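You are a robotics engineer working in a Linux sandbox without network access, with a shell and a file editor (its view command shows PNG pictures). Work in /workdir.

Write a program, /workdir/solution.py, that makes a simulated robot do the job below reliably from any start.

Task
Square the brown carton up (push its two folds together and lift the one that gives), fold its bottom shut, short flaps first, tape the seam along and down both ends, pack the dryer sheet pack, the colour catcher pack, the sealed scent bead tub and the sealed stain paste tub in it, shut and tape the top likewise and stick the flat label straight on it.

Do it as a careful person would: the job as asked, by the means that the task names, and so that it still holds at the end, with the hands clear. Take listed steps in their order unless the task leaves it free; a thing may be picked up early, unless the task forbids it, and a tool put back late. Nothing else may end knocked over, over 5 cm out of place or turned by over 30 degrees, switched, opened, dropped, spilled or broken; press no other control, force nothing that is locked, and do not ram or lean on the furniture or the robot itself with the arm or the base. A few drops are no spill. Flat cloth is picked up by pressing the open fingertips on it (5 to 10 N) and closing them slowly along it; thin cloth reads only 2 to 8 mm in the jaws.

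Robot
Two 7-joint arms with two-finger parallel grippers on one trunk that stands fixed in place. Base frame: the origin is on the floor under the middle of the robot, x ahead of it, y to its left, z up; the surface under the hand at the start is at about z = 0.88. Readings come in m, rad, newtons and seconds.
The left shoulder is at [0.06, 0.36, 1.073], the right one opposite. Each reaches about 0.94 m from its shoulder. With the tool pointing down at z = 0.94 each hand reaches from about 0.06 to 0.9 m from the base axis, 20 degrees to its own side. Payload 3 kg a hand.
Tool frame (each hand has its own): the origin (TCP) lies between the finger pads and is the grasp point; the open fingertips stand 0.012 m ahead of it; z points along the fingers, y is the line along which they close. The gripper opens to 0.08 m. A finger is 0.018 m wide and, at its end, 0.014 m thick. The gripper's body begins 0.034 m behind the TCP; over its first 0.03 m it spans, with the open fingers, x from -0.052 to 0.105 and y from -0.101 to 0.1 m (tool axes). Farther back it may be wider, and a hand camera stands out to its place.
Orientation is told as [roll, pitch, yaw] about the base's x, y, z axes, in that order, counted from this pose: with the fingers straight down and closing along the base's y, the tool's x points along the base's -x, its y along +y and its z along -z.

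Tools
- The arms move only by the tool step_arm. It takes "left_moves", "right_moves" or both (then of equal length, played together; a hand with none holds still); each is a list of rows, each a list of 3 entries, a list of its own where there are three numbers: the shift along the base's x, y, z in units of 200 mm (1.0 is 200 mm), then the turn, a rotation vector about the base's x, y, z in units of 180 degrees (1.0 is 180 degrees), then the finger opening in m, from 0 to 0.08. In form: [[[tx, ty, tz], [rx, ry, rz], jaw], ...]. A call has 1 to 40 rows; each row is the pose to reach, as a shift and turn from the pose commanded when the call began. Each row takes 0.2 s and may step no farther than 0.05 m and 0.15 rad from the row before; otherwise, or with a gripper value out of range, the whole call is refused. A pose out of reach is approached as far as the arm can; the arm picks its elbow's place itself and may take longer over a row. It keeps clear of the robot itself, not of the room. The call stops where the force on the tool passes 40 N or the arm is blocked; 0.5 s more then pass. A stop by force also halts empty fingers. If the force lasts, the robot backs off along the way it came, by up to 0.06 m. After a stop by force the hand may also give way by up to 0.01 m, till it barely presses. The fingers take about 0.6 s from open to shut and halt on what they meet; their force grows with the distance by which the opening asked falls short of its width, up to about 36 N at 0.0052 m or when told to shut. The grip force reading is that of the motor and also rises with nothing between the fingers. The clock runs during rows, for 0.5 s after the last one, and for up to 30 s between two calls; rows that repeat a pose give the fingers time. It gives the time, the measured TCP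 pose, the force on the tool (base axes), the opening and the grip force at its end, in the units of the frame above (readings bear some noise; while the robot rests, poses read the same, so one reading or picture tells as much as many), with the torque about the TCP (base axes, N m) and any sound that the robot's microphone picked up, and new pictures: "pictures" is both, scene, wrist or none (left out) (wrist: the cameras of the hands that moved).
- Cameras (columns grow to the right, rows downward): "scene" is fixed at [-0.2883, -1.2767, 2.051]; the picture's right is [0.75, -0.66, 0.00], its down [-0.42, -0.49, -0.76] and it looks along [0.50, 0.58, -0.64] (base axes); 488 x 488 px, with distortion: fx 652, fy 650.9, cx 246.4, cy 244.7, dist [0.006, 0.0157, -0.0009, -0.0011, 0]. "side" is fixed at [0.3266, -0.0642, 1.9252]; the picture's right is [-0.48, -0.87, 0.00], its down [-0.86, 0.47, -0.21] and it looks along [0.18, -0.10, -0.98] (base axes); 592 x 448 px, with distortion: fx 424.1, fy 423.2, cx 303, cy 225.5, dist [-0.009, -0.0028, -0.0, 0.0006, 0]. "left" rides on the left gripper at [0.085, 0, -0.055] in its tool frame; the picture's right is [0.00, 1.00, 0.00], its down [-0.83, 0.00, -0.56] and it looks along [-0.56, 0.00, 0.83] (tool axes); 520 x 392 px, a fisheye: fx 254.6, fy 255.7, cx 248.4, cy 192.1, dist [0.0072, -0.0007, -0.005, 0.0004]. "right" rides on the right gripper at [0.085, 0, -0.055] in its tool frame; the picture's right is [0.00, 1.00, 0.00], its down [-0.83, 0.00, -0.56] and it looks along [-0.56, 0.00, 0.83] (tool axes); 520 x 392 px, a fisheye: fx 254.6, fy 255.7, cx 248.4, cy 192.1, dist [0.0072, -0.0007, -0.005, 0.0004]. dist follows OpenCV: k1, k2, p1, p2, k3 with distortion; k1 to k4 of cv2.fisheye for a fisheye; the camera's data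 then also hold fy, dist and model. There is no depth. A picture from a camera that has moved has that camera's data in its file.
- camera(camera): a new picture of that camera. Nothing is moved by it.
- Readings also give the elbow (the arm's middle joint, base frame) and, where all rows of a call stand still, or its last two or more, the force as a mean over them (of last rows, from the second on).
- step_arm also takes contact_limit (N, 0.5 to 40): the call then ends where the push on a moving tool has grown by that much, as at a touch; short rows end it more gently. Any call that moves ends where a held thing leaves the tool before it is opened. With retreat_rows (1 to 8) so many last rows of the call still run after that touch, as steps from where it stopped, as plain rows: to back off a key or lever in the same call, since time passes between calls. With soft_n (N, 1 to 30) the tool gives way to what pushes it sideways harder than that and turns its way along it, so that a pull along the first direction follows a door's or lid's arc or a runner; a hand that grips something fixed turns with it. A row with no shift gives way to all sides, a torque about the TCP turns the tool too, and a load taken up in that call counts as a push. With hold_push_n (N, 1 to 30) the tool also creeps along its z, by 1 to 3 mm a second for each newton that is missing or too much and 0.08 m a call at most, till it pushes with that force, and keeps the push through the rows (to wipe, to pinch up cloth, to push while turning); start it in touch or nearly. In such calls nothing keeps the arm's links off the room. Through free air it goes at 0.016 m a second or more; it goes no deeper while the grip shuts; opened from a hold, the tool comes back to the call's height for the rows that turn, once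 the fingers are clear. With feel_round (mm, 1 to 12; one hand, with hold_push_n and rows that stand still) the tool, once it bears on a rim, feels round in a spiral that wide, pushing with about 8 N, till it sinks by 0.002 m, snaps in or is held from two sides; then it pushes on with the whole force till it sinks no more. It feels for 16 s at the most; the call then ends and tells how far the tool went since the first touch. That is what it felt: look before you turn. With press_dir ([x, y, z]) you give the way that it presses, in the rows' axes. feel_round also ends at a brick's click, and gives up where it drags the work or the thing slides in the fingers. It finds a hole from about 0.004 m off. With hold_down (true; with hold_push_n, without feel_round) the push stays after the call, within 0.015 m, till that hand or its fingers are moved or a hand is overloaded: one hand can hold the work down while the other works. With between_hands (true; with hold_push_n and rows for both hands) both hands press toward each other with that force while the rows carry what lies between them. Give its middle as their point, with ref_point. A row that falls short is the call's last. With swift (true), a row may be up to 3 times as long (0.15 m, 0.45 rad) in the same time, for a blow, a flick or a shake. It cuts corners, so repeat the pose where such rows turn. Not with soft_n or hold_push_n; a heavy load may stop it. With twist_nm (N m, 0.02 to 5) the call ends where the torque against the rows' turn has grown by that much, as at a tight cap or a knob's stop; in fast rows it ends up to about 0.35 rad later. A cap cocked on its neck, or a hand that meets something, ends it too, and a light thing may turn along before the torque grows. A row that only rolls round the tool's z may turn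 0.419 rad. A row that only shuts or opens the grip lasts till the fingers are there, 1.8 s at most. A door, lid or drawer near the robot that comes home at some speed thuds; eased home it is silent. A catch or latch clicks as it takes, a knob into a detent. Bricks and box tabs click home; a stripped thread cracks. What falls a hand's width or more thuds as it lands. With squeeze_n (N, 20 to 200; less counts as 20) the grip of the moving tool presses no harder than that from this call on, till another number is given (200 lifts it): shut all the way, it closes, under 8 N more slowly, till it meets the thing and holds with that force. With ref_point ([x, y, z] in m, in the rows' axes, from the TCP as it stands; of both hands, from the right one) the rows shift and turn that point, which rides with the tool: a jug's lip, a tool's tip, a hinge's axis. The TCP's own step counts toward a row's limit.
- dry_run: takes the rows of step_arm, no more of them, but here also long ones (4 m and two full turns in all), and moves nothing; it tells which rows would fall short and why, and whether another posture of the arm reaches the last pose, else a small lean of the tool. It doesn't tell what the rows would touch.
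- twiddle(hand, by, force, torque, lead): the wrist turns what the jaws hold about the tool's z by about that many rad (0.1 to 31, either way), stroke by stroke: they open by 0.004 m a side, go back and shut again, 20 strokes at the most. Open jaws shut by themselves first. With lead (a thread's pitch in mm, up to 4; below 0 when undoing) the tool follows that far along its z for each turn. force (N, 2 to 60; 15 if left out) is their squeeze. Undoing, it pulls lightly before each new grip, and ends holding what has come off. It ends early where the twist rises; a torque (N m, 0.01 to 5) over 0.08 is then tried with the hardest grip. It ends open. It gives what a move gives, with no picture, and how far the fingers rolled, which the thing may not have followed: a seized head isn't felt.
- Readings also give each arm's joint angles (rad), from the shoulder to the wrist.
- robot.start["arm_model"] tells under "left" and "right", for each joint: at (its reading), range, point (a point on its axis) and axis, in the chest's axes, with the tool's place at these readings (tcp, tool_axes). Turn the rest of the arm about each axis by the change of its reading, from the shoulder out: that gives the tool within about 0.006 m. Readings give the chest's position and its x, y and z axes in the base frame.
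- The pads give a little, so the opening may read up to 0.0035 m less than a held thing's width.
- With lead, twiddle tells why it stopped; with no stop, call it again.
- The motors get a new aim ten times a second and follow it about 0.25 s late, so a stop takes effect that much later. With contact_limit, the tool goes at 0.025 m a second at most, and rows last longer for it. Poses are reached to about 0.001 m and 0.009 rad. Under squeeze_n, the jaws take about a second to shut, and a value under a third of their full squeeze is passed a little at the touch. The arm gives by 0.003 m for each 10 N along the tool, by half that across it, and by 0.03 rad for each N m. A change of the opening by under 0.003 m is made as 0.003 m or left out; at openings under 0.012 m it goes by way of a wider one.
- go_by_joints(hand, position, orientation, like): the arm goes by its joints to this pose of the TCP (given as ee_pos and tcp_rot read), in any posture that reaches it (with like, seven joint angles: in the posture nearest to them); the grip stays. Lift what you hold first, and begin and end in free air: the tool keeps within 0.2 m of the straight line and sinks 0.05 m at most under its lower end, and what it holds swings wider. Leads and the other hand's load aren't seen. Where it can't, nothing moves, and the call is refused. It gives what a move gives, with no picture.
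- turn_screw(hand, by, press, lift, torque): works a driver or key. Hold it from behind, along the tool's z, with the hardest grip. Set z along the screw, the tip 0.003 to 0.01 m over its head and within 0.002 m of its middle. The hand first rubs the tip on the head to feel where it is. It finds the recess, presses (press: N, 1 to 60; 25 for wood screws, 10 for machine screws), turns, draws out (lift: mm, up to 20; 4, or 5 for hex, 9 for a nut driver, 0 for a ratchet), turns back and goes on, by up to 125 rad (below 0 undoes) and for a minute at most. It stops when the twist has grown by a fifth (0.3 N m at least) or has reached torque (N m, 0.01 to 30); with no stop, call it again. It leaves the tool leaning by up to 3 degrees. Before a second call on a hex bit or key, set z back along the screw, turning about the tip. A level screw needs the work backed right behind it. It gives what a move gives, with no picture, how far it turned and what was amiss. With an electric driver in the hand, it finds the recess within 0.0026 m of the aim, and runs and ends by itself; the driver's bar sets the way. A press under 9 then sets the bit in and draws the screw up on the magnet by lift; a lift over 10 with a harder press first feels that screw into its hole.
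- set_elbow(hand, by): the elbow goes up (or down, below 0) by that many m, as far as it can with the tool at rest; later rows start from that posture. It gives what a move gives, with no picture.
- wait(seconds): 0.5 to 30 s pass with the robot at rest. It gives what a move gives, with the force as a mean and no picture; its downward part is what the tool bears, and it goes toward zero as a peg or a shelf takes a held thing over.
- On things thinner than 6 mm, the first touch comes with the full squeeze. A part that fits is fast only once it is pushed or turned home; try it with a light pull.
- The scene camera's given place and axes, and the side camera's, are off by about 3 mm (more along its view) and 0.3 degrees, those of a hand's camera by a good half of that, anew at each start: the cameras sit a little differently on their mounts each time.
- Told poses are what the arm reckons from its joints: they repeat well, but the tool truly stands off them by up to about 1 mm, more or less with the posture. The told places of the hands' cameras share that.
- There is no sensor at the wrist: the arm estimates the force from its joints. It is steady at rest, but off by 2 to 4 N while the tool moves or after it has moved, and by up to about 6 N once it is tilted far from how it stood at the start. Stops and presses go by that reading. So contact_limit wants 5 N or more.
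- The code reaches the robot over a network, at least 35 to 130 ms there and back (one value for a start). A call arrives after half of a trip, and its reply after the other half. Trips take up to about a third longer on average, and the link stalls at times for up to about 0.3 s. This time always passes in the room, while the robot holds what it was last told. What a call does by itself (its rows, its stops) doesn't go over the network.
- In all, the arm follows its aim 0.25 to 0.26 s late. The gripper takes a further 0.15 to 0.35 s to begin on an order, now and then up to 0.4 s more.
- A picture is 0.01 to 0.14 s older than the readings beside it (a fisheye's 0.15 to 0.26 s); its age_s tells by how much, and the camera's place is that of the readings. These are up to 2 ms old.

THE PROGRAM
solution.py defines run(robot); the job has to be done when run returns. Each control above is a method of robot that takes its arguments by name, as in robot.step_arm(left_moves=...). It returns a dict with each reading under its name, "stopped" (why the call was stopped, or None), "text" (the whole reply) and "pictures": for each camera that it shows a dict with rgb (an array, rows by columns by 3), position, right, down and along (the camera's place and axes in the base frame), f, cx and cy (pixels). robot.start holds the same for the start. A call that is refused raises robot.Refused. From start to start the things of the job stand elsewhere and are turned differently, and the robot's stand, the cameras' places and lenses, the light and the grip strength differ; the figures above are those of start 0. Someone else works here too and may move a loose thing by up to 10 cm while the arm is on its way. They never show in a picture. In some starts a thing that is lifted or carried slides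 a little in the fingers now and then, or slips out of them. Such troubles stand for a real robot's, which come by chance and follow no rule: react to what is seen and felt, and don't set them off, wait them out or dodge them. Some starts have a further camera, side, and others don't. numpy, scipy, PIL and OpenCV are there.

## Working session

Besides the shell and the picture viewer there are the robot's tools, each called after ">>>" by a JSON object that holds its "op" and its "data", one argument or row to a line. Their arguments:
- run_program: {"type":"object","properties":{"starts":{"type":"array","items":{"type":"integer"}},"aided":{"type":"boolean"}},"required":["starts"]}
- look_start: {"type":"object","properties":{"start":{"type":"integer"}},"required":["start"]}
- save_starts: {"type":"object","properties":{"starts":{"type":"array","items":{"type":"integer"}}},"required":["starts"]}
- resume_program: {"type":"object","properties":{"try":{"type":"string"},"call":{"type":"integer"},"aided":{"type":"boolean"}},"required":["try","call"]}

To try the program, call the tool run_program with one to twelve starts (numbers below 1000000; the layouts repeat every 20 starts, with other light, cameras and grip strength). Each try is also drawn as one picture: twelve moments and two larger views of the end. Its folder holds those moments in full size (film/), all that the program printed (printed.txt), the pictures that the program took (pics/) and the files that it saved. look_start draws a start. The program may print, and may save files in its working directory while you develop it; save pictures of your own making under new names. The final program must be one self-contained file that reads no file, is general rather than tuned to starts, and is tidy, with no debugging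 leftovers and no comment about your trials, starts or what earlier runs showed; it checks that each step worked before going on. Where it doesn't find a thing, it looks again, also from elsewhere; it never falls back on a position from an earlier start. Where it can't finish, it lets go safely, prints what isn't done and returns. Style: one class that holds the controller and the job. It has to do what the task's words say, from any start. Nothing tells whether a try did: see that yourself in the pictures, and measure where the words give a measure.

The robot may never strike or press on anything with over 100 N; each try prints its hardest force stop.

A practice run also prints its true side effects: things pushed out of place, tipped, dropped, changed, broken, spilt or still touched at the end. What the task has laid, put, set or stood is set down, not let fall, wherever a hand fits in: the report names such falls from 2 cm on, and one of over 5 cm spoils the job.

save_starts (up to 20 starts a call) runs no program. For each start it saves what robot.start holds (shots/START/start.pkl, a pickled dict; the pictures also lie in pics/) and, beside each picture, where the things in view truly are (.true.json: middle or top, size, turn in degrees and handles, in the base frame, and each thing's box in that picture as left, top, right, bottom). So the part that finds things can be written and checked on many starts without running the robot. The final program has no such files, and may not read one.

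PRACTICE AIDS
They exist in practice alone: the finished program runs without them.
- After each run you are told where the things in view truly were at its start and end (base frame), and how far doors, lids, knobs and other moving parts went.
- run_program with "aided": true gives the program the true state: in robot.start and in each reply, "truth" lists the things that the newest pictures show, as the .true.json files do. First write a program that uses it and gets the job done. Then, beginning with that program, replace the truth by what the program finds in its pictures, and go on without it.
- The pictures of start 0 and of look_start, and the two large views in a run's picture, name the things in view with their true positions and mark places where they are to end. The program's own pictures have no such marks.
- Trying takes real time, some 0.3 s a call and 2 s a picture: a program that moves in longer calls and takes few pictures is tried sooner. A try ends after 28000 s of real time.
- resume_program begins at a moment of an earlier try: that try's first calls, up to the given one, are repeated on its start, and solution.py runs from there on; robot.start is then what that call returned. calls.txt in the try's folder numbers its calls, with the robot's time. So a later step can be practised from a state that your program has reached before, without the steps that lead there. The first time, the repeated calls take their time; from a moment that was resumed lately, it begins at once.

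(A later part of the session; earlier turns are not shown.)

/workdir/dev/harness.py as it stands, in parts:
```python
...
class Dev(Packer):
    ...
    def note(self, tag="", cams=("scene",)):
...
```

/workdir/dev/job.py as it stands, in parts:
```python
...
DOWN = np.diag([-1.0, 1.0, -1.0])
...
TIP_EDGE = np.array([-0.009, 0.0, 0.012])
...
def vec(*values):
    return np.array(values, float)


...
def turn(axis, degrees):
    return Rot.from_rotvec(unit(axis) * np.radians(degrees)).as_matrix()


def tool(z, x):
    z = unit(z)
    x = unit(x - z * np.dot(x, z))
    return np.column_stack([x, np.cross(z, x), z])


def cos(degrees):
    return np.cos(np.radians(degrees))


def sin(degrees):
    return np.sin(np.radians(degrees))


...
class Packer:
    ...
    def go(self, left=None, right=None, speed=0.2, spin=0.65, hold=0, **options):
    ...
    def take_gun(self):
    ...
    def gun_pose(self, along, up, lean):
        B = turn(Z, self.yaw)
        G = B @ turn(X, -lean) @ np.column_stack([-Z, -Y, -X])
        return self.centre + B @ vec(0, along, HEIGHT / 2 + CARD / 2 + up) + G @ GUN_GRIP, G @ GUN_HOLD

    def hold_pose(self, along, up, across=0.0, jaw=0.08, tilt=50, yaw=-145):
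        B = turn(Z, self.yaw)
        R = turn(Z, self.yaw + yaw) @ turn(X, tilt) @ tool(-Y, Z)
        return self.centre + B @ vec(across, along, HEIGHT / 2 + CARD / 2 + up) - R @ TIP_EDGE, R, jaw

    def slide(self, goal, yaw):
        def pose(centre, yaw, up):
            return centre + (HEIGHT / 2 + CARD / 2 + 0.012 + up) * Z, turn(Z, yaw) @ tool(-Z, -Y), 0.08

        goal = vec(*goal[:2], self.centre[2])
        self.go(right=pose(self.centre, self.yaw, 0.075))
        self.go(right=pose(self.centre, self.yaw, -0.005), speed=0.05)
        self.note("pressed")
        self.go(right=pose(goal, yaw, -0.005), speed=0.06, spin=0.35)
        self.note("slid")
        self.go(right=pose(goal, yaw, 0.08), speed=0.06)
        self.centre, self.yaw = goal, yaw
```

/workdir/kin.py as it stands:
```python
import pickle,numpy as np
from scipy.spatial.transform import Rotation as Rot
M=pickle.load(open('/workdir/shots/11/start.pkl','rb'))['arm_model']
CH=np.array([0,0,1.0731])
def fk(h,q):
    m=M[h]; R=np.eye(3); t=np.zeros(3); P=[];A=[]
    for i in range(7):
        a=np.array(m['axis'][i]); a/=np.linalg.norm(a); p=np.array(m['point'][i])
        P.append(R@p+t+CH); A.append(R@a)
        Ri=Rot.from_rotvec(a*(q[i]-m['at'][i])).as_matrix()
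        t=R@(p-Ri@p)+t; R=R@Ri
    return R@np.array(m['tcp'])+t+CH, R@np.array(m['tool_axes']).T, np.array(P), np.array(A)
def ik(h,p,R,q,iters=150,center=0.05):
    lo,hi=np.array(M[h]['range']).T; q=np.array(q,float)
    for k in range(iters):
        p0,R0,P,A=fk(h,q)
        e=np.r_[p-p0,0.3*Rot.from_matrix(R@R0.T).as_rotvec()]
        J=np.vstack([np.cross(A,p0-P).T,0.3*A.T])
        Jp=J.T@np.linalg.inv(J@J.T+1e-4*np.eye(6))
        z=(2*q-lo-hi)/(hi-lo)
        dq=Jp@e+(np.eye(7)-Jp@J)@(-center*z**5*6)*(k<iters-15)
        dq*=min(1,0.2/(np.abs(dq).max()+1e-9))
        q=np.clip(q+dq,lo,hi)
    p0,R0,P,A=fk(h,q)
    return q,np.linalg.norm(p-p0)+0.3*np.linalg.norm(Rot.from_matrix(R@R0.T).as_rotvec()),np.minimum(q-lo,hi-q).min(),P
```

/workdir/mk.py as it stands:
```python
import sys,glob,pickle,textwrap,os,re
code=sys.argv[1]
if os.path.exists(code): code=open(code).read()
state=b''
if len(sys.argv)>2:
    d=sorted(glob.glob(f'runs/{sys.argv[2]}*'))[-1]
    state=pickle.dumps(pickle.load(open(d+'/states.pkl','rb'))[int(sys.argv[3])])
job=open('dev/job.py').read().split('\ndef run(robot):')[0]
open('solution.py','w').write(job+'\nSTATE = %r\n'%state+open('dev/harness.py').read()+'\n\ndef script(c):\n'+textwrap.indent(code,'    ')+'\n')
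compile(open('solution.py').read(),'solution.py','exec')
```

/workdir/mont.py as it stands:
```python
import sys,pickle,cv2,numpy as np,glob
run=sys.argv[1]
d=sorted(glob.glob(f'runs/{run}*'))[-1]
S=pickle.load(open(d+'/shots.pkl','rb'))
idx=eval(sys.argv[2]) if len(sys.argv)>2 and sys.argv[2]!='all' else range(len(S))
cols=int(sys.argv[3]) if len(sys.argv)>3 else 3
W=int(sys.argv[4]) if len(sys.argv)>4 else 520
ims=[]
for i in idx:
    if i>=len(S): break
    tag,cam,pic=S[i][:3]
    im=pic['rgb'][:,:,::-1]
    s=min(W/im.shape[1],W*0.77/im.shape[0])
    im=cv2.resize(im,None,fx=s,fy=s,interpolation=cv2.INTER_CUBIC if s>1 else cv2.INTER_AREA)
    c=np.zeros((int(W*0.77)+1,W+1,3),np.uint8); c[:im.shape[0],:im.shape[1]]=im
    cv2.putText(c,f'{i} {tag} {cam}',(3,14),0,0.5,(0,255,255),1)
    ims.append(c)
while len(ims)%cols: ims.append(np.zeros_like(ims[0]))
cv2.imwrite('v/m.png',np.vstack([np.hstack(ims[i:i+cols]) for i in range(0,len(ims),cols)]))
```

View /workdir/v/m.png

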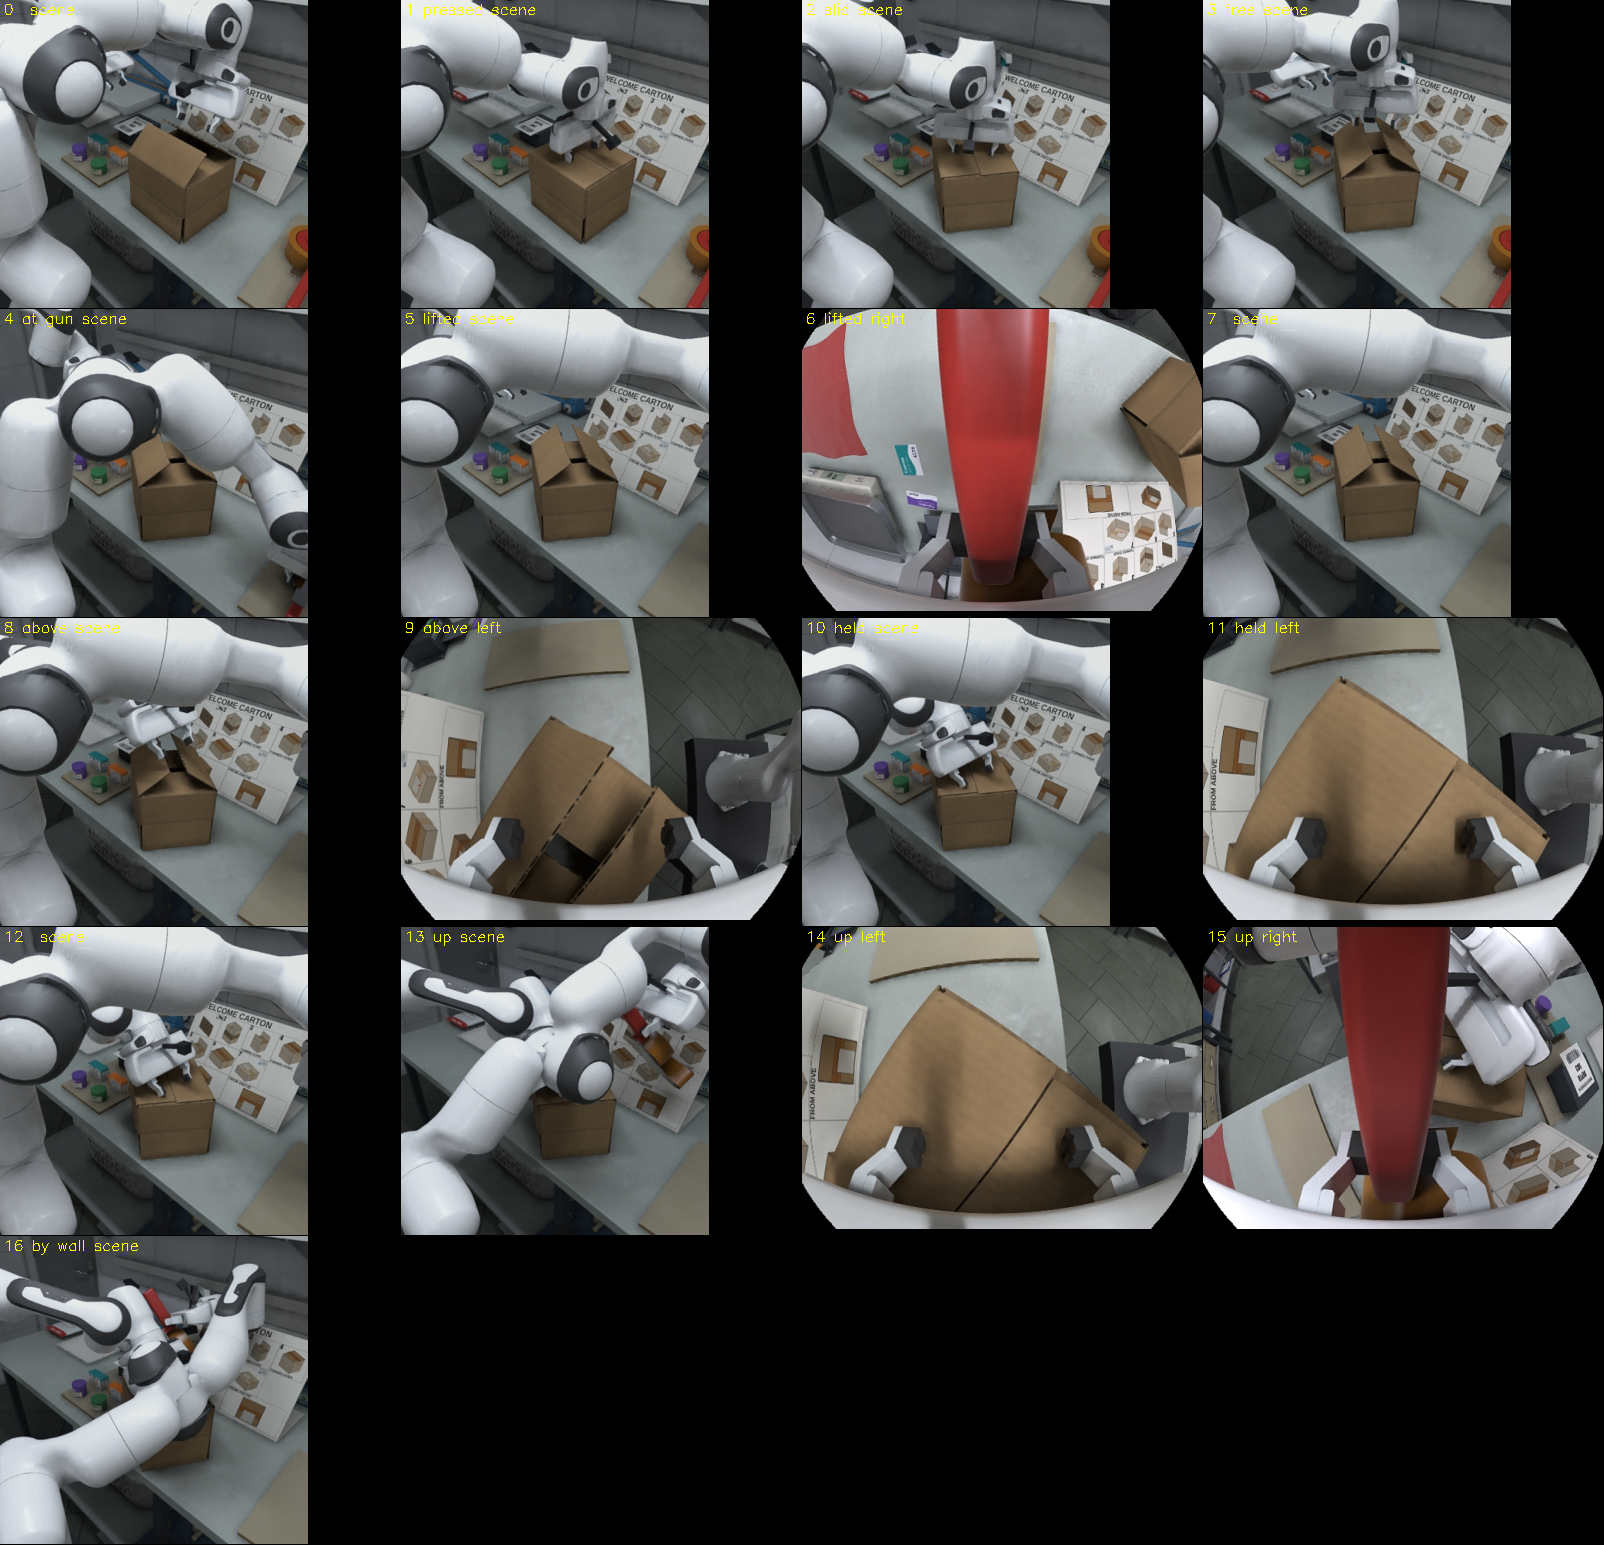

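```bash
cd /workdir && python3 /tmp/k.py && python3 - <<'E'
import re
s=open('dev/job.py').read()
s=s.replace('''        self.go(right=pose(goal, yaw, -0.005), speed=0.06, spin=0.35)
''','''        rounds = max(1, round(abs(yaw - self.yaw) / 25))
        self.go(right=[pose(self.centre + t * (goal - self.centre) + 0.015 * (turn(Z, 360 * rounds * t) @ X - X),
                            self.yaw + t * (yaw - self.yaw), -0.005)
                       for t in np.linspace(0, 1, 10 * rounds + 1)[1:]], speed=0.1)
''')
open('dev/job.py','w').write(s)
E
cat > /tmp/s.py <<'E'
c.yaw=0
c.go(left=[(c.aim["left"][0]+0.08*Z,),(c.aim["left"][0]+vec(0,0.15,0.12),)],speed=0.1)
c.find_carton()
c.slide(vec(0.49,-0.30),-58); c.note("free")
c.take_gun(); c.note("lifted")
c.yaw+=180; c.find_carton(); print(c.yaw,c.centre)
c.go(left=c.hold_pose(0.05,0.08)); 
c.go(left=c.hold_pose(0.05,-0.01),speed=0.04); c.note("held",("scene","left"))
c.find_carton()
c.go(right=[(c.gun_pose(-0.16,0.05,-25)[0]+vec(0,-0.12,0),c.gun_pose(-0.16,0.05,-25)[1]),c.gun_pose(-0.14,0.03,-25)]); c.note("up",("scene","left","right")); c.state()
E
python3 mk.py /tmp/s.py 030 82
```

```text
(-0.1, 0.05, 130, -15, 0.56, -0.32) | m  0.39(3) self  0.06 arms -0.02 left  0.21 | m  0.53(3) self  0.06 arms -0.01 left  0.36
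(-0.1, 0.05, 130, 0, 0.56, -0.32) | m  0.51(1) self  0.08 arms -0.02 left  0.21 | m  0.64(5) self  0.08 arms -0.01 left  0.36
(-0.1, 0.05, 130, 15, 0.56, -0.32) | m  0.53(1) self  0.10 arms -0.01 left  0.21 | m  0.54(5) self  0.08 arms -0.01 left  0.36
(-0.1, 0.15, 130, -15, 0.56, -0.38) | m  0.45(4) self  0.05 arms -0.01 left  0.23 | m  0.59(3) self  0.05 arms -0.01 left  0.42
(-0.1, 0.15, 130, 0, 0.56, -0.38) | m  0.49(1) self  0.07 arms -0.02 left  0.23 | m  0.55(5) self  0.06 arms -0.01 left  0.42
(-0.1, 0.15, 130, 15, 0.56, -0.38) | m  0.49(1) self  0.09 arms -0.02 left  0.23 | m  0.44(5) self  0.06 arms -0.01 left  0.42
(-0.05, 0, 125, -15, 0.54, -0.3) | m  0.42(3) self  0.07 arms -0.03 left  0.18 | m  0.55(3) self  0.07 arms -0.01 left  0.31
(-0.05, 0, 125, 0, 0.54, -0.3) | m  0.44(1) self  0.09 arms -0.04 left  0.18 | m  0.61(0) self  0.09 arms -0.01 left  0.31
(-0.05, 0, 125, 15, 0.54, -0.3) | m  0.42(1) self  0.11 arms -0.04 left  0.18 | m  0.58(5) self  0.10 arms -0.01 left  0.31
(0, 0, 120, -15, 0.52, -0.28) | m  0.41(1) self  0.06 arms -0.02 left  0.28 | m  0.54(0) self  0.06 arms -0.01 left  0.40
(0, 0, 120, 0, 0.52, -0.28) | m  0.35(1) self  0.08 arms -0.03 left  0.28 | m  0.51(0) self  0.08 arms -0.01 left  0.40
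(0, 0, 120, 15, 0.52, -0.28) | m -0.01(0) self  0.10 arms -0.03 left  0.28 | m  0.45(0) self  0.08 arms -0.02 left  0.40
(0, 0.2, 115, -15, 0.52, -0.38) | m  0.45(0) self  0.06 arms -0.01 left  0.42 | m  0.45(5) self  0.05 arms -0.01 left  0.59
(0, 0.2, 115, 0, 0.52, -0.38) | m  0.36(5) self  0.09 arms -0.01 left  0.42 | m  0.32(5) self  0.05 arms -0.01 left  0.59
(0, 0.2, 115, 15, 0.52, -0.38) | m  0.19(0) self  0.09 arms -0.01 left  0.42 | m  0.18(5) self  0.05 arms -0.01 left  0.59
(0.067, 0.154, 105, -15, 0.52, -0.38) | m  0.33(0) self  0.10 arms -0.01 left  0.50 | m  0.44(0) self  0.10 arms -0.01 left  0.61
(0.067, 0.154, 105, 0, 0.52, -0.38) | m -2.37(2) self  0.13 arms -0.01 left  0.50 | m -2.04(5) self  0.10 arms -0.01 left  0.61
(0.067, 0.154, 105, 15, 0.52, -0.38) | m -0.04(0) self  0.12 arms -0.01 left  0.50 | m -0.03(0) self  0.10 arms -0.01 left  0.61
```

>>> {"op": "resume_program", "data": {
  "try": "030_start11",
  "call": 82,
  "aided": true
}}

```text
start 11: the program ran to its end; ended at 167 s after 27 calls; force stops 0; side effects: welcome tape is still touched; welcome back bottom is still touched; welcome front bottom is still touched; picture: runs/040_start11/film.png
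truly, at the start (base frame, m): brown carton middle [0.553, -0.233, 0.882], turned -89.0 degrees; dryer sheet pack middle [0.52, 0.075, 0.917], turned -90.0 degrees; brown carton inside top [0.513, -0.234, 0.976], turned -89.0 degrees; colour catcher pack middle [0.52, -0.035, 0.915], turned -90.0 degrees; sealed scent bead tub middle [0.44, 0.075, 0.916], turned -90.0 degrees; sealed stain paste tub middle [0.44, -0.035, 0.912], turned -90.0 degrees; flat label middle [0.64, 0.02, 0.967], turned -90.0 degrees; label feeder middle [0.666, 0.02, 0.929], turned -90.0 degrees; supplies work board middle [0.565, 0.02, 0.886], turned -90.0 degrees; brown carton back bottom flap middle [0.464, -0.42, 0.892], turned to 0.0 degrees (shut 90.0, open 0.0); brown carton back wall middle [0.557, -0.418, 0.892], turned to 178.0 degrees (shut 90.0, open 0.0); brown carton right bottom flap middle [0.469, -0.433, 0.885], turned to -0.0 degrees (shut 90.0, open 0.0); brown carton right wall middle [0.557, -0.431, 0.885], turned to 2.0 degrees (shut 90.0, open 0.0); brown carton back top flap middle [0.65, -0.416, 0.892], turned to 0.0 degrees (shut 90.0, open 0.0); brown carton right top flap middle [0.646, -0.429, 0.885], turned to -0.0 degrees (shut 90.0, open 0.0); brown carton front bottom flap middle [0.46, -0.235, 0.882], turned to 0.0 degrees (shut 90.0, open 0.0)
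truly, at the end (base frame, m): brown carton middle [0.43, -0.215, 1.019], turned -142.0 degrees; dryer sheet pack middle [0.52, 0.075, 0.917], turned -90.0 degrees; brown carton inside top [0.488, -0.29, 1.058], turned -142.0 degrees; sealed scent bead tub middle [0.44, 0.075, 0.916], turned -90.0 degrees; sealed stain paste tub middle [0.44, -0.035, 0.912], turned -90.0 degrees; flat label middle [0.64, 0.02, 0.967], turned -90.0 degrees; brown carton right bottom flap middle [0.439, -0.33, 1.061], turned to 90.0 degrees (shut 90.0, open 0.0); brown carton back bottom flap middle [0.512, -0.331, 1.064], turned to 90.2 degrees (shut 90.0, open 0.0); brown carton front bottom flap middle [0.459, -0.252, 1.064], turned to 90.2 degrees (shut 90.0, open 0.0); red tape gun middle [0.633, -0.49, 1.184], turned -26.0 degrees; brown carton right wall middle [0.402, -0.357, 1.019], turned to 87.9 degrees (shut 90.0, open 0.0); brown carton left bottom flap middle [0.532, -0.254, 1.061], turned to 90.0 degrees (shut 90.0, open 0.0); brown carton back wall middle [0.541, -0.368, 1.019], turned to 92.1 degrees (shut 90.0, open 0.0); brown carton right top flap middle [0.402, -0.357, 0.93], turned to -0.0 degrees (shut 90.0, open 0.0); brown carton left wall middle [0.57, -0.226, 1.019], turned to 87.9 degrees (shut 90.0, open 0.0); brown carton back top flap middle [0.542, -0.369, 0.926], turned to -0.9 degrees (shut 90.0, open 0.0)
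truly, parts that move: brown carton back bottom flap turns from 90 (shut) to 0 (open) degrees: 0 at the start, 0 to 90.2 on the way, 90.2 at the end; brown carton back wall turns from 90 (shut) to 0 (open) degrees: 178 at the start, 88.1 to 178 on the way, 92.1 at the end; brown carton right bottom flap turns from 90 (shut) to 0 (open) degrees: -0 at the start, -0 to 90 on the way, 90 at the end; brown carton right wall turns from 90 (shut) to 0 (open) degrees: 2 at the start, 2 to 91.9 on the way, 87.9 at the end; brown carton back top flap turns from 90 (shut) to 0 (open) degrees: 0 at the start, -0.9 to 1.4 on the way, -0.9 at the end; brown carton right top flap turns from 90 (shut) to 0 (open) degrees: -0 at the start, -0 to -0 on the way, -0 at the end; brown carton front bottom flap turns from 90 (shut) to 0 (open) degrees: 0 at the start, 0 to 90.2 on the way, 90.2 at the end; brown carton left bottom flap turns from 90 (shut) to 0 (open) degrees: 89.8 at the start, 87.7 to 90 on the way, 90 at the end
[87] pressed [0.411, -0.318, 1.019] -93.0 90 a=89.9 bB=90 fB=90 lB=90 rB=90 F [-2. -2. -1.] [-0. -1. 11.] err [0 0 0] [2 0 5]
[89] slid [0.434, -0.221, 1.019] -142.0 90 a=87.9 bB=90 bt=1 fB=90 lB=90 rB=90 F [-3. -2. -1.] [-3. -1.  9.] err [0 0 0] [ 1 -1  5]
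[91] free [0.435, -0.221, 1.019] -142.0 90 a=88.2 bB=52 bt=1 fB=52 lB=89 rB=89 F [-2. -2. -1.] [ 0.  0. -0.] err [0 0 0] [ 1 -1  0]
[95] at gun [0.435, -0.221, 1.019] -142.0 90 a=88.2 bB=52 fB=52 lB=89 rB=89 F [-2. -1.  0.] [ 0. -1. -2.] err [0 0 0] [0 0 0] gun [47. 18. -0.] 0.0601
[99] lifted [0.435, -0.221, 1.019] -142.0 90 a=88.2 bB=52 fB=52 lB=89 rB=89 F [-3. -2.  0.] [ 0. -0. -6.] err [0 0 0] [1 0 0] gun [47. 18. -0.] 0.022
128.0 [ 0.493 -0.295  1.019]
[104] held [0.431, -0.216, 1.019] -142.0 90 a=87.9 bB=90 fB=90 lB=90 rB=90 F [-1. -2. 17.] [-1. -1. -4.] err [ 1 -1  9] [1 0 0] gun [47. 17. -0.] 0.022
   [106] right hand out of reach, approached as far as the arm can: row 8 (row 8: the arm is stretched; short by 0.021 m and 0.087 rad)
[109] up [0.43, -0.215, 1.019] -142.0 90 a=87.9 bB=90 fB=90 lB=90 rB=90 F [-0. -2. 18.] [ 1. -0. -5.] err [1 0 9] [0 0 0] gun [47. 17. -1.] 0.022
[109]  t=166.9
     l p=[ 0.4546 -0.3252  1.0807] F=[-0.5, -2.3, 18.0] T=[0.0, 0.27, 0.28] w=0.0792 q=[0.64 0.61 0.44 1.41 0.44 0.75 1.96]
     r p=[ 0.5952 -0.4908  1.2171] F=[0.6, -0.2, -5.4] T=[0.06, 0.37, -0.13] w=0.0220 q=[-0.2   0.81 -0.34  0.48  0.41  2.63  0.2 ]
```

```bash
cd /workdir && python3 mont.py 040 "[8,9,11,12,13]" 3 600
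```

```text
(no output)
```

View /workdir/v/m.png

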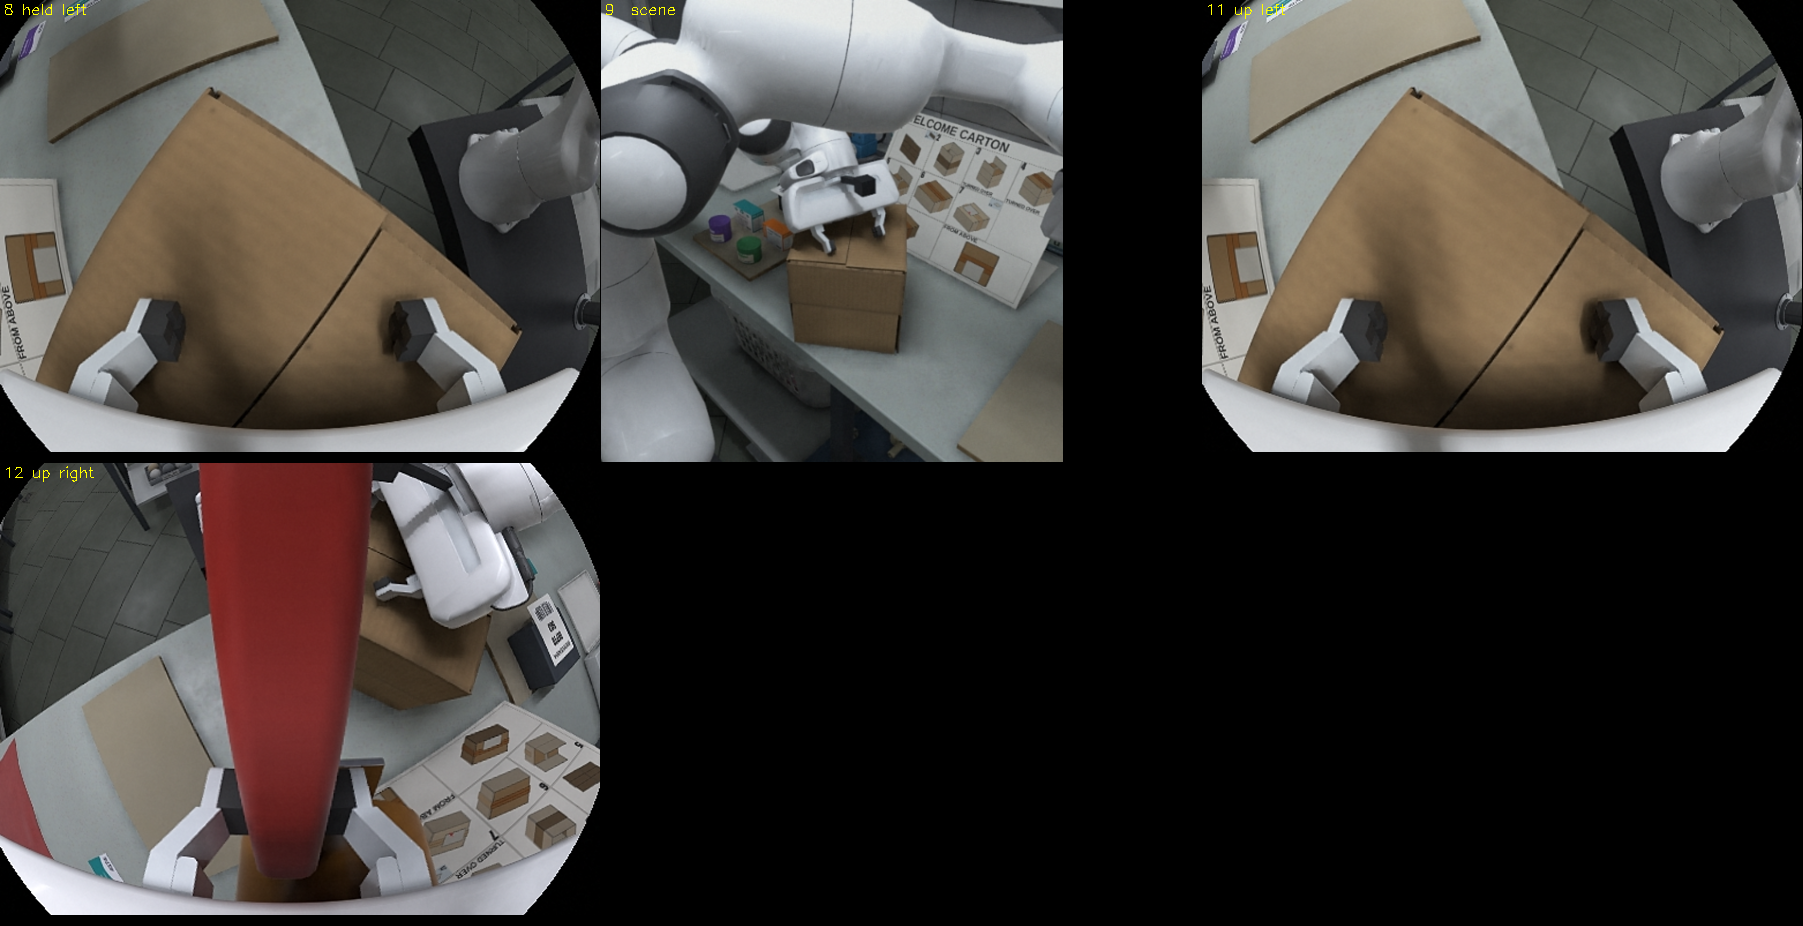

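```bash
cd /workdir
python3 - <<'E'
from kin import *
np.set_printoptions(precision=3,suppress=True,linewidth=200)
for h in M:
    print(h, np.array(M[h]['range']).T)
    p,R,P,A=fk(h,np.zeros(7)); print(p,R,P,A,sep='\n')
E
which gcc cc g++; python3 -c "import numba" 
```

```text
left [[-2.862 -1.728 -2.862  0.105 -2.862 -0.576 -3.648]
 [ 2.862  1.728  2.862  3.037  2.862  3.124  2.077]]
[-0.028  0.36   1.98 ]
[[ 1. -0. -0.]
 [ 0.  1. -0.]
 [ 0.  0.  1.]]
[[ 0.06   0.36   1.073]
 [ 0.06   0.36   1.073]
 [ 0.06   0.36   1.389]
 [ 0.142  0.36   1.389]
 [ 0.06   0.36   1.773]
 [ 0.06   0.36   1.773]
 [-0.028  0.36   1.88 ]]
[[ 0.  0. -1.]
 [-0.  1.  0.]
 [ 0.  0. -1.]
 [-0.  1.  0.]
 [ 0.  0. -1.]
 [-0.  1.  0.]
 [ 0.  0. -1.]]
right [[-2.862 -1.728 -2.862  0.105 -2.862 -0.576 -3.648]
 [ 2.862  1.728  2.862  3.037  2.862  3.124  2.077]]
[-0.028 -0.36   1.98 ]
[[ 1. -0.  0.]
 [ 0.  1.  0.]
 [-0. -0.  1.]]
[[ 0.06  -0.36   1.073]
 [ 0.06  -0.36   1.073]
 [ 0.06  -0.36   1.389]
 [ 0.142 -0.36   1.389]
 [ 0.06  -0.36   1.773]
 [ 0.06  -0.36   1.773]
 [-0.028 -0.36   1.88 ]]
[[ 0.  0.  1.]
 [ 0.  1.  0.]
 [ 0.  0.  1.]
 [-0.  1. -0.]
 [-0.  0.  1.]
 [-0.  1. -0.]
 [ 0.  0.  1.]]which: no gcc in (/usr/local/sbin:/usr/local/bin:/usr/sbin:/usr/bin:/sbin:/bin)
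which: no cc in (/usr/local/sbin:/usr/local/bin:/usr/sbin:/usr/bin:/sbin:/bin)
which: no g++ in (/usr/local/sbin:/usr/local/bin:/usr/sbin:/usr/bin:/sbin:/bin)
Traceback (most recent call last):
  File "<string>", line 1, in <module>
    import numba
ModuleNotFoundError: No module named 'numba'
```

```bash
cd /workdir && cat > ak.py <<'E'
"""analytic panda IK + sphere model (dev only)"""
import numpy as np
LO=np.array([-2.862,-1.728,-2.862,0.105,-2.862,-0.576,-3.648]); HI=np.array([2.862,1.728,2.862,3.037,2.862,3.124,2.077])
def Rz(a):
    c,s=np.cos(a),np.sin(a); o=np.zeros_like(a); return np.stack([np.stack([c,-s,o],-1),np.stack([s,c,o],-1),np.stack([o,o,o+1],-1)],-2)
def Ry(a):
    c,s=np.cos(a),np.sin(a); o=np.zeros_like(a); return np.stack([np.stack([c,o,s],-1),np.stack([o,o+1,o],-1),np.stack([-s,o,c],-1)],-2)
def SH(h): return np.array([.06,.36 if h=='left' else -.36,1.073])
def wrap(a): return (a+np.pi)%(2*np.pi)-np.pi
def iks(h,p,R,n=240):
    s=-1 if h=='left' else 1
    q7=np.linspace(LO[6],HI[6],n)*s
    R6=R@Rz(-q7); d=p-R6@np.array([-.088,0,.207])-SH(h)
    l1,l2=np.hypot(.0825,.316),np.hypot(.0825,.384)
    c=((d*d).sum(1)-l1*l1-l2*l2)/(2*l1*l2); ok=np.abs(c)<1
    q4=np.arccos(np.clip(c,-1,1))+np.arctan2(.0825,.316)+np.arctan2(.0825,.384)
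    v4=Ry(-q4)@np.array([.0825,0,.316])+np.array([-.0825,0,.384])
    v6=np.einsum('nji,nj->ni',R6,d)
    sn=-v6[:,1]/v4[:,0]; ok&=np.abs(sn)<1
    out=[]
    for q5 in (np.arcsin(np.clip(sn,-1,1)),wrap(np.pi-np.arcsin(np.clip(sn,-1,1)))):
        q6=np.arctan2(np.cos(q5)*v4[:,0],v4[:,2])-np.arctan2(v6[:,0],v6[:,2]); q6=wrap(q6-1.3)+1.3
        R3=R6@Ry(-q6)@Rz(-q5)@Ry(-q4)
        q2=np.arccos(np.clip(R3[:,2,2],-1,1)); q1=np.arctan2(R3[:,1,2],R3[:,0,2]); q3=np.arctan2(R3[:,2,1],-R3[:,2,0])
        for a,b,e in ((q1,q2,q3),(wrap(q1+np.pi),-q2,wrap(q3+np.pi))):
            out.append(np.stack([a*s,b,e*s,q4,q5*s,q6,q7*s],1)[ok])
    Q=np.vstack(out); return Q[margin(Q)>0]
def margin(Q): return np.minimum(np.minimum(Q-LO,HI-Q).min(-1),(Q[...,3]-0.467)*0.6)
def seg(a,b,r,n): return [(*(np.array(a)+(np.array(b)-np.array(a))*t),r) for t in np.linspace(0,1,n)]
LINK={0:seg((0,0,-.3),(0,0,-.06),.065,4),2:seg((0,-.06,0),(0,.06,0),.062,3),3:seg((0,0,.09),(0,0,.24),.06,3),4:seg((0,-.05,0),(0,.05,0),.06,2),
      5:seg((0,0,-.31),(0,0,-.19),.057,3)+seg((0,.06,-.15),(0,.08,0),.04,4),6:seg((0,-.0,0),(0,.07,0),.05,2),7:seg((0,0,-.04),(0,0,.08),.048,3)+seg((0,-.07,.135),(0,.07,.135),.035,5)+[(.085,0,.145,.025),(-.04,0,.15,.025),(0,.045,.195,.02),(0,-.045,.195,.02)]}
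LINK={k:np.array(v) for k,v in LINK.items()}
RAD=np.concatenate([v[:,3] for v in LINK.values()]); IDX=np.concatenate([[k]*len(v) for k,v in LINK.items()])
def body(h,Q):
    s=-1 if h=='left' else 1; n=len(Q); out=[]
    def add(k,R,o): out.append(np.einsum('nij,kj->nki',R,LINK[k][:,:3])+o[:,None])
    o=np.tile(SH(h),(n,1)); add(0,np.tile(np.eye(3),(n,1,1)),o)
    R=Rz(s*Q[:,0])@Ry(Q[:,1]); add(2,R,o); R=R@Rz(s*Q[:,2]); add(3,R,o)
    o=o+R@np.array([.0825,0,.316]); R=R@Ry(Q[:,3]); add(4,R,o)
    o=o+R@np.array([-.0825,0,.384]); R=R@Rz(s*Q[:,4]); add(5,R,o); R=R@Ry(Q[:,5]); add(6,R,o)
    o=o+R@np.array([-.088,0,0]); R=R@Rz(s*Q[:,6]); add(7,R,o)
    return np.concatenate(out,1)
if __name__=='__main__':
    from kin import fk
    for h,q in (('left',[0.64,0.61,0.44,1.41,0.44,0.75,1.96]),('right',[0.7,-0.96,-0.8,2.62,-1.2,0.6,-2.2])):
        p,R,_,_=fk(h,q); Q=iks(h,p,R); k=np.abs(Q-q).sum(1).argmin(); print(len(Q),Q[k].round(2),margin(Q).max())
E
python3 ak.py
cat > /tmp/k2.py <<'E'
import sys; sys.path.insert(0,'dev'); sys.path.insert(0,'.')
from ak import *
from job import *
from multiprocessing import Pool
np.set_printoptions(precision=2,suppress=True,linewidth=200)
grip=vec(-0.188,0.034,0)
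GUN=np.array(seg((0,0,0),(-.04,.02,0),.028,2)+seg((-.17,.034,0),(-.29,.034,0),.02,4)+[(-.104,.059,0,.055)])
def gap(A,ra,B,rb): return (np.linalg.norm(A[...,:,None,:]-B[...,None,:,:],axis=-1)-ra[:,None]-rb).min((-1,-2))
def right(c,phi,gt,y,z,psi,q=None):
    B=turn(Z,phi); Gm=B@turn(X,-psi)@np.column_stack([-Z,-Y,-X])
    o=c+z*Z+B@(y*Y); p=o+Gm@grip; R=Gm@turn(Y,-gt)@DOWN
    Q=iks('right',p,R,120)
    if not len(Q): return None
    S=body('right',Q); g=GUN[:,:3]@Gm.T+o
    S=np.concatenate([S,np.tile(g,(len(Q),1,1))],1); r=np.r_[RAD,GUN[:,3]]; I=np.r_[IDX,[8]*len(GUN)]
    own=gap(S[:,I>=6],r[I>=6],S[:,I<=3],r[I<=3])
    low=(S[:,(I>=3)&(I<8),2]-r[(I>=3)&(I<8)]).min(1)-0.97
    sc=np.minimum(np.minimum(margin(Q),own*6),low*10+.1)
    return Q,sc,S,r,own
def left(c,phi,along,across,yaw,tilt=50):
    B=turn(Z,phi); R=turn(Z,yaw)@turn(X,tilt)@tool(-Y,Z); p=c+B@vec(across,along,0)-R@TIP_EDGE
    Q=iks('left',p,R,120)
    if not len(Q): return None
    S=body('left',Q); k=np.argmax(np.minimum(margin(Q),0.45)+0.3*S[:,IDX==4,2].mean(1))
    return Q[k],margin(Q[k]),S[k]
PATH=((-0.122,-0.055,-35),(-0.122,0,-35),(-0.095,0.014,-15),(0,0.014,0),(0.1,0.014,20),(0.122,0,45),(0.122,-0.055,50))
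def study(a):
  dx,dy,phi,gt,xo,yo=a; res=[]
  for top in (1.066,0.978):
    c=vec(xo+dx,yo+dy,top)
    Rr=[right(c,phi,gt,*w) for w in PATH]
    if any(r is None for r in Rr): res.append("unreach"); continue
    best=Rr[0][1].copy(); back=[]
    for A,Bq in zip(Rr,Rr[1:]):
        d=np.abs(A[0][:,None]-Bq[0][None]).max(2)
        v=np.minimum(best[:,None],Bq[1][None]+0.0)-0.02*d-5*(d>1.0)+0.02*Bq[1][None]
        back.append(v.argmax(0)); best=v.max(0)
    ks=[best.argmax()]
    for b in back[::-1]: ks.insert(0,b[ks[0]])
    sc=[r[1][k] for r,k in zip(Rr,ks)]
    txt="R %5.2f(%d)%s"%(min(sc),np.argmin(sc),'!' if best.max()<-1 else ' ')
    for ph,opts in (((0,1,2),[(0.03,0,y) for y in (-10,0,10) if abs(y-phi)<=45]),((5,6),[(al,ac,y) for al in (-.03,0.02) for ac in (0,0.04) for y in (-40,-25,-10,5)])):
        bb=(-9,)
        for o in opts:
            L=left(c,phi,*o)
            if L is None: continue
            g=min(gap(Rr[i][2][ks[i]],Rr[i][3],L[2],RAD) for i in ph)
            bb=max(bb,(min(g*4,L[1]),g,L[1],o))
        txt+=" | gap %5.2f L %4.2f %s"%bb[1:] if len(bb)>1 else " | none"
    res.append(txt)
  return a,res
if __name__=='__main__':
  A=eval(sys.argv[1])
  for a,r in Pool().map(study,A): print(a,*r,sep='  || ')
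E
time python3 /tmp/k2.py "[(dx,dy,phi,gt,xo,yo) for dx,dy,xo,yo in ((-.1,.05,.58,-.30),(0,0,.54,-.27),(.067,.154,.52,-.3)) for phi in (0,15,30,45) for gt in (20,45)]"
```

```text
58 [0.65 0.61 0.43 1.41 0.45 0.75 1.96] 0.43117154811715563
143 [ 0.68 -0.94 -0.79  2.62 -1.18  0.58 -2.21] 0.43839510177252583
(-0.1, 0.05, 0, 20, 0.58, -0.3)  || R  0.33(2)  | gap  0.09 L 0.43 (0.03, 0, 0) | gap -0.04 L 0.46 (0.02, 0.04, -40)  || R  0.19(0)  | gap  0.09 L 0.48 (0.03, 0, 0) | gap -0.04 L 0.63 (0.02, 0.04, -25)
(-0.1, 0.05, 0, 45, 0.58, -0.3)  || R  0.38(0)  | gap  0.09 L 0.43 (0.03, 0, 0) | gap -0.05 L 0.43 (0.02, 0.04, 5)  || R  0.31(0)  | gap  0.09 L 0.48 (0.03, 0, 0) | gap -0.05 L 0.39 (-0.03, 0.04, -40)
(-0.1, 0.05, 15, 20, 0.58, -0.3)  || R  0.37(3)  | gap  0.09 L 0.48 (0.03, 0, 10) | gap -0.02 L 0.32 (-0.03, 0.04, -40)  || R  0.36(3)  | gap  0.09 L 0.48 (0.03, 0, 10) | gap -0.03 L 0.40 (-0.03, 0.04, -40)
(-0.1, 0.05, 15, 45, 0.58, -0.3)  || R  0.48(0)  | gap  0.09 L 0.48 (0.03, 0, 10) | gap -0.03 L 0.43 (0.02, 0.04, 5)  || R  0.39(3)  | gap  0.09 L 0.48 (0.03, 0, 10) | gap -0.03 L 0.53 (-0.03, 0.04, -25)
(-0.1, 0.05, 30, 20, 0.58, -0.3)  || R  0.32(6)  | gap  0.08 L 0.48 (0.03, 0, 10) | gap  0.04 L 0.36 (-0.03, 0.04, -40)  || R  0.37(6)  | gap  0.08 L 0.48 (0.03, 0, 10) | gap  0.04 L 0.43 (-0.03, 0.04, -40)
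(-0.1, 0.05, 30, 45, 0.58, -0.3)  || R  0.38(0)  | gap  0.08 L 0.48 (0.03, 0, 10) | gap  0.04 L 0.36 (-0.03, 0.04, -40)  || R  0.33(0)  | gap  0.08 L 0.48 (0.03, 0, 10) | gap  0.04 L 0.43 (-0.03, 0.04, -40)
(-0.1, 0.05, 45, 20, 0.58, -0.3)  || R  0.23(6)  | gap  0.07 L 0.48 (0.03, 0, 10) | gap  0.05 L 0.40 (-0.03, 0.04, -40)  || R  0.08(6)  | gap  0.07 L 0.48 (0.03, 0, 10) | gap  0.05 L 0.46 (-0.03, 0.04, -40)
(-0.1, 0.05, 45, 45, 0.58, -0.3)  || R  0.19(6)  | gap  0.07 L 0.48 (0.03, 0, 10) | gap  0.05 L 0.40 (-0.03, 0.04, -40)  || R  0.08(6)  | gap  0.07 L 0.48 (0.03, 0, 10) | gap  0.05 L 0.46 (-0.03, 0.04, -40)
(0, 0, 0, 20, 0.54, -0.27)  || R  0.52(2)  | gap  0.09 L 0.48 (0.03, 0, 10) | gap -0.04 L 0.36 (0.02, 0.04, -25)  || R  0.19(0)  | gap  0.09 L 0.48 (0.03, 0, 0) | gap -0.04 L 0.42 (0.02, 0, -40)
(0, 0, 0, 45, 0.54, -0.27)  || R  0.54(0)  | gap  0.09 L 0.48 (0.03, 0, 10) | gap -0.05 L 0.29 (0.02, 0.04, 5)  || R  0.48(0)  | gap  0.09 L 0.48 (0.03, 0, 0) | gap -0.06 L 0.23 (0.02, 0.04, -40)
(0, 0, 15, 20, 0.54, -0.27)  || R  0.53(0)  | gap  0.09 L 0.48 (0.03, 0, 10) | gap -0.03 L 0.34 (0.02, 0.04, 5)  || R  0.37(6)  | gap  0.09 L 0.48 (0.03, 0, 10) | gap -0.03 L 0.31 (0.02, 0.04, -40)
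(0, 0, 15, 45, 0.54, -0.27)  || R  0.49(0)  | gap  0.09 L 0.48 (0.03, 0, 10) | gap -0.03 L 0.34 (0.02, 0.04, 5)  || R  0.44(0)  | gap  0.09 L 0.48 (0.03, 0, 10) | gap -0.03 L 0.46 (0.02, 0.04, -25)
(0, 0, 30, 20, 0.54, -0.27)  || R  0.31(0)  | gap  0.08 L 0.48 (0.03, 0, 10) | gap  0.01 L 0.19 (-0.03, 0.04, -25)  || R  0.29(6)  | gap  0.08 L 0.48 (0.03, 0, 10) | gap  0.01 L 0.30 (-0.03, 0.04, -25)
(0, 0, 30, 45, 0.54, -0.27)  || R  0.36(0)  | gap  0.08 L 0.48 (0.03, 0, 10) | gap -0.00 L 0.24 (-0.03, 0.04, 5)  || R  0.29(0)  | gap  0.08 L 0.48 (0.03, 0, 10) | gap -0.00 L 0.38 (0.02, 0.04, -40)
(0, 0, 45, 20, 0.54, -0.27)  || R  0.19(1)  | gap  0.07 L 0.48 (0.03, 0, 10) | gap  0.04 L 0.27 (-0.03, 0.04, -25)  || R  0.13(6)  | gap  0.07 L 0.48 (0.03, 0, 10) | gap  0.04 L 0.35 (-0.03, 0.04, -25)
(0, 0, 45, 45, 0.54, -0.27)  || R  0.21(6)  | gap  0.07 L 0.48 (0.03, 0, 10) | gap  0.04 L 0.27 (-0.03, 0.04, -25)  || R  0.14(6)  | gap  0.07 L 0.48 (0.03, 0, 10) | gap  0.04 L 0.35 (-0.03, 0.04, -25)
(0.067, 0.154, 0, 20, 0.52, -0.3)  || R  0.52(0)  | gap  0.09 L 0.48 (0.03, 0, 0) | gap -0.05 L 0.49 (0.02, 0, -40)  || R  0.20(0)  | gap  0.09 L 0.53 (0.03, 0, 0) | gap -0.03 L 0.42 (0.02, 0.04, -40)
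(0.067, 0.154, 0, 45, 0.52, -0.3)  || R  0.56(0)  | gap  0.09 L 0.48 (0.03, 0, 0) | gap -0.05 L 0.43 (0.02, 0.04, 5)  || R  0.54(0)  | gap  0.09 L 0.53 (0.03, 0, 0) | gap -0.03 L 0.48 (-0.03, 0, 5)
(0.067, 0.154, 15, 20, 0.52, -0.3)  || R  0.57(1)  | gap  0.09 L 0.43 (0.03, 0, 10) | gap -0.04 L 0.63 (0.02, 0, -25)  || R  0.22(0)  | gap  0.09 L 0.48 (0.03, 0, 10) | gap -0.04 L 0.45 (0.02, 0.04, -40)
(0.067, 0.154, 15, 45, 0.52, -0.3)  || R  0.67(0)  | gap  0.09 L 0.43 (0.03, 0, 10) | gap -0.05 L 0.39 (0.02, 0.04, -40)  || R  0.54(6)  | gap  0.09 L 0.48 (0.03, 0, 10) | gap -0.05 L 0.56 (0.02, 0, -40)
(0.067, 0.154, 30, 20, 0.52, -0.3)  || R  0.51(0)  | gap  0.08 L 0.43 (0.03, 0, 10) | gap -0.00 L 0.45 (0.02, 0.04, -40)  || R  0.37(6)  | gap  0.08 L 0.48 (0.03, 0, 10) | gap -0.01 L 0.30 (-0.03, 0.04, -40)
(0.067, 0.154, 30, 45, 0.52, -0.3)  || R  0.48(0)  | gap  0.08 L 0.43 (0.03, 0, 10) | gap -0.01 L 0.45 (0.02, 0.04, -40)  || R  0.43(0)  | gap  0.08 L 0.48 (0.03, 0, 10) | gap -0.02 L 0.54 (-0.03, 0, -25)
(0.067, 0.154, 45, 20, 0.52, -0.3)  || R  0.28(0)  | gap  0.07 L 0.43 (0.03, 0, 10) | gap  0.05 L 0.24 (-0.03, 0.04, -40)  || R  0.22(6)  | gap  0.07 L 0.48 (0.03, 0, 10) | gap  0.05 L 0.35 (-0.03, 0.04, -40)
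(0.067, 0.154, 45, 45, 0.52, -0.3)  || R  0.33(0)  | gap  0.07 L 0.43 (0.03, 0, 10) | gap  0.05 L 0.24 (-0.03, 0.04, -40)  || R  0.24(0)  | gap  0.07 L 0.48 (0.03, 0, 10) | gap  0.05 L 0.35 (-0.03, 0.04, -40)
real	0m1.795s
user	0m2.927s
sys	0m0.179s
```

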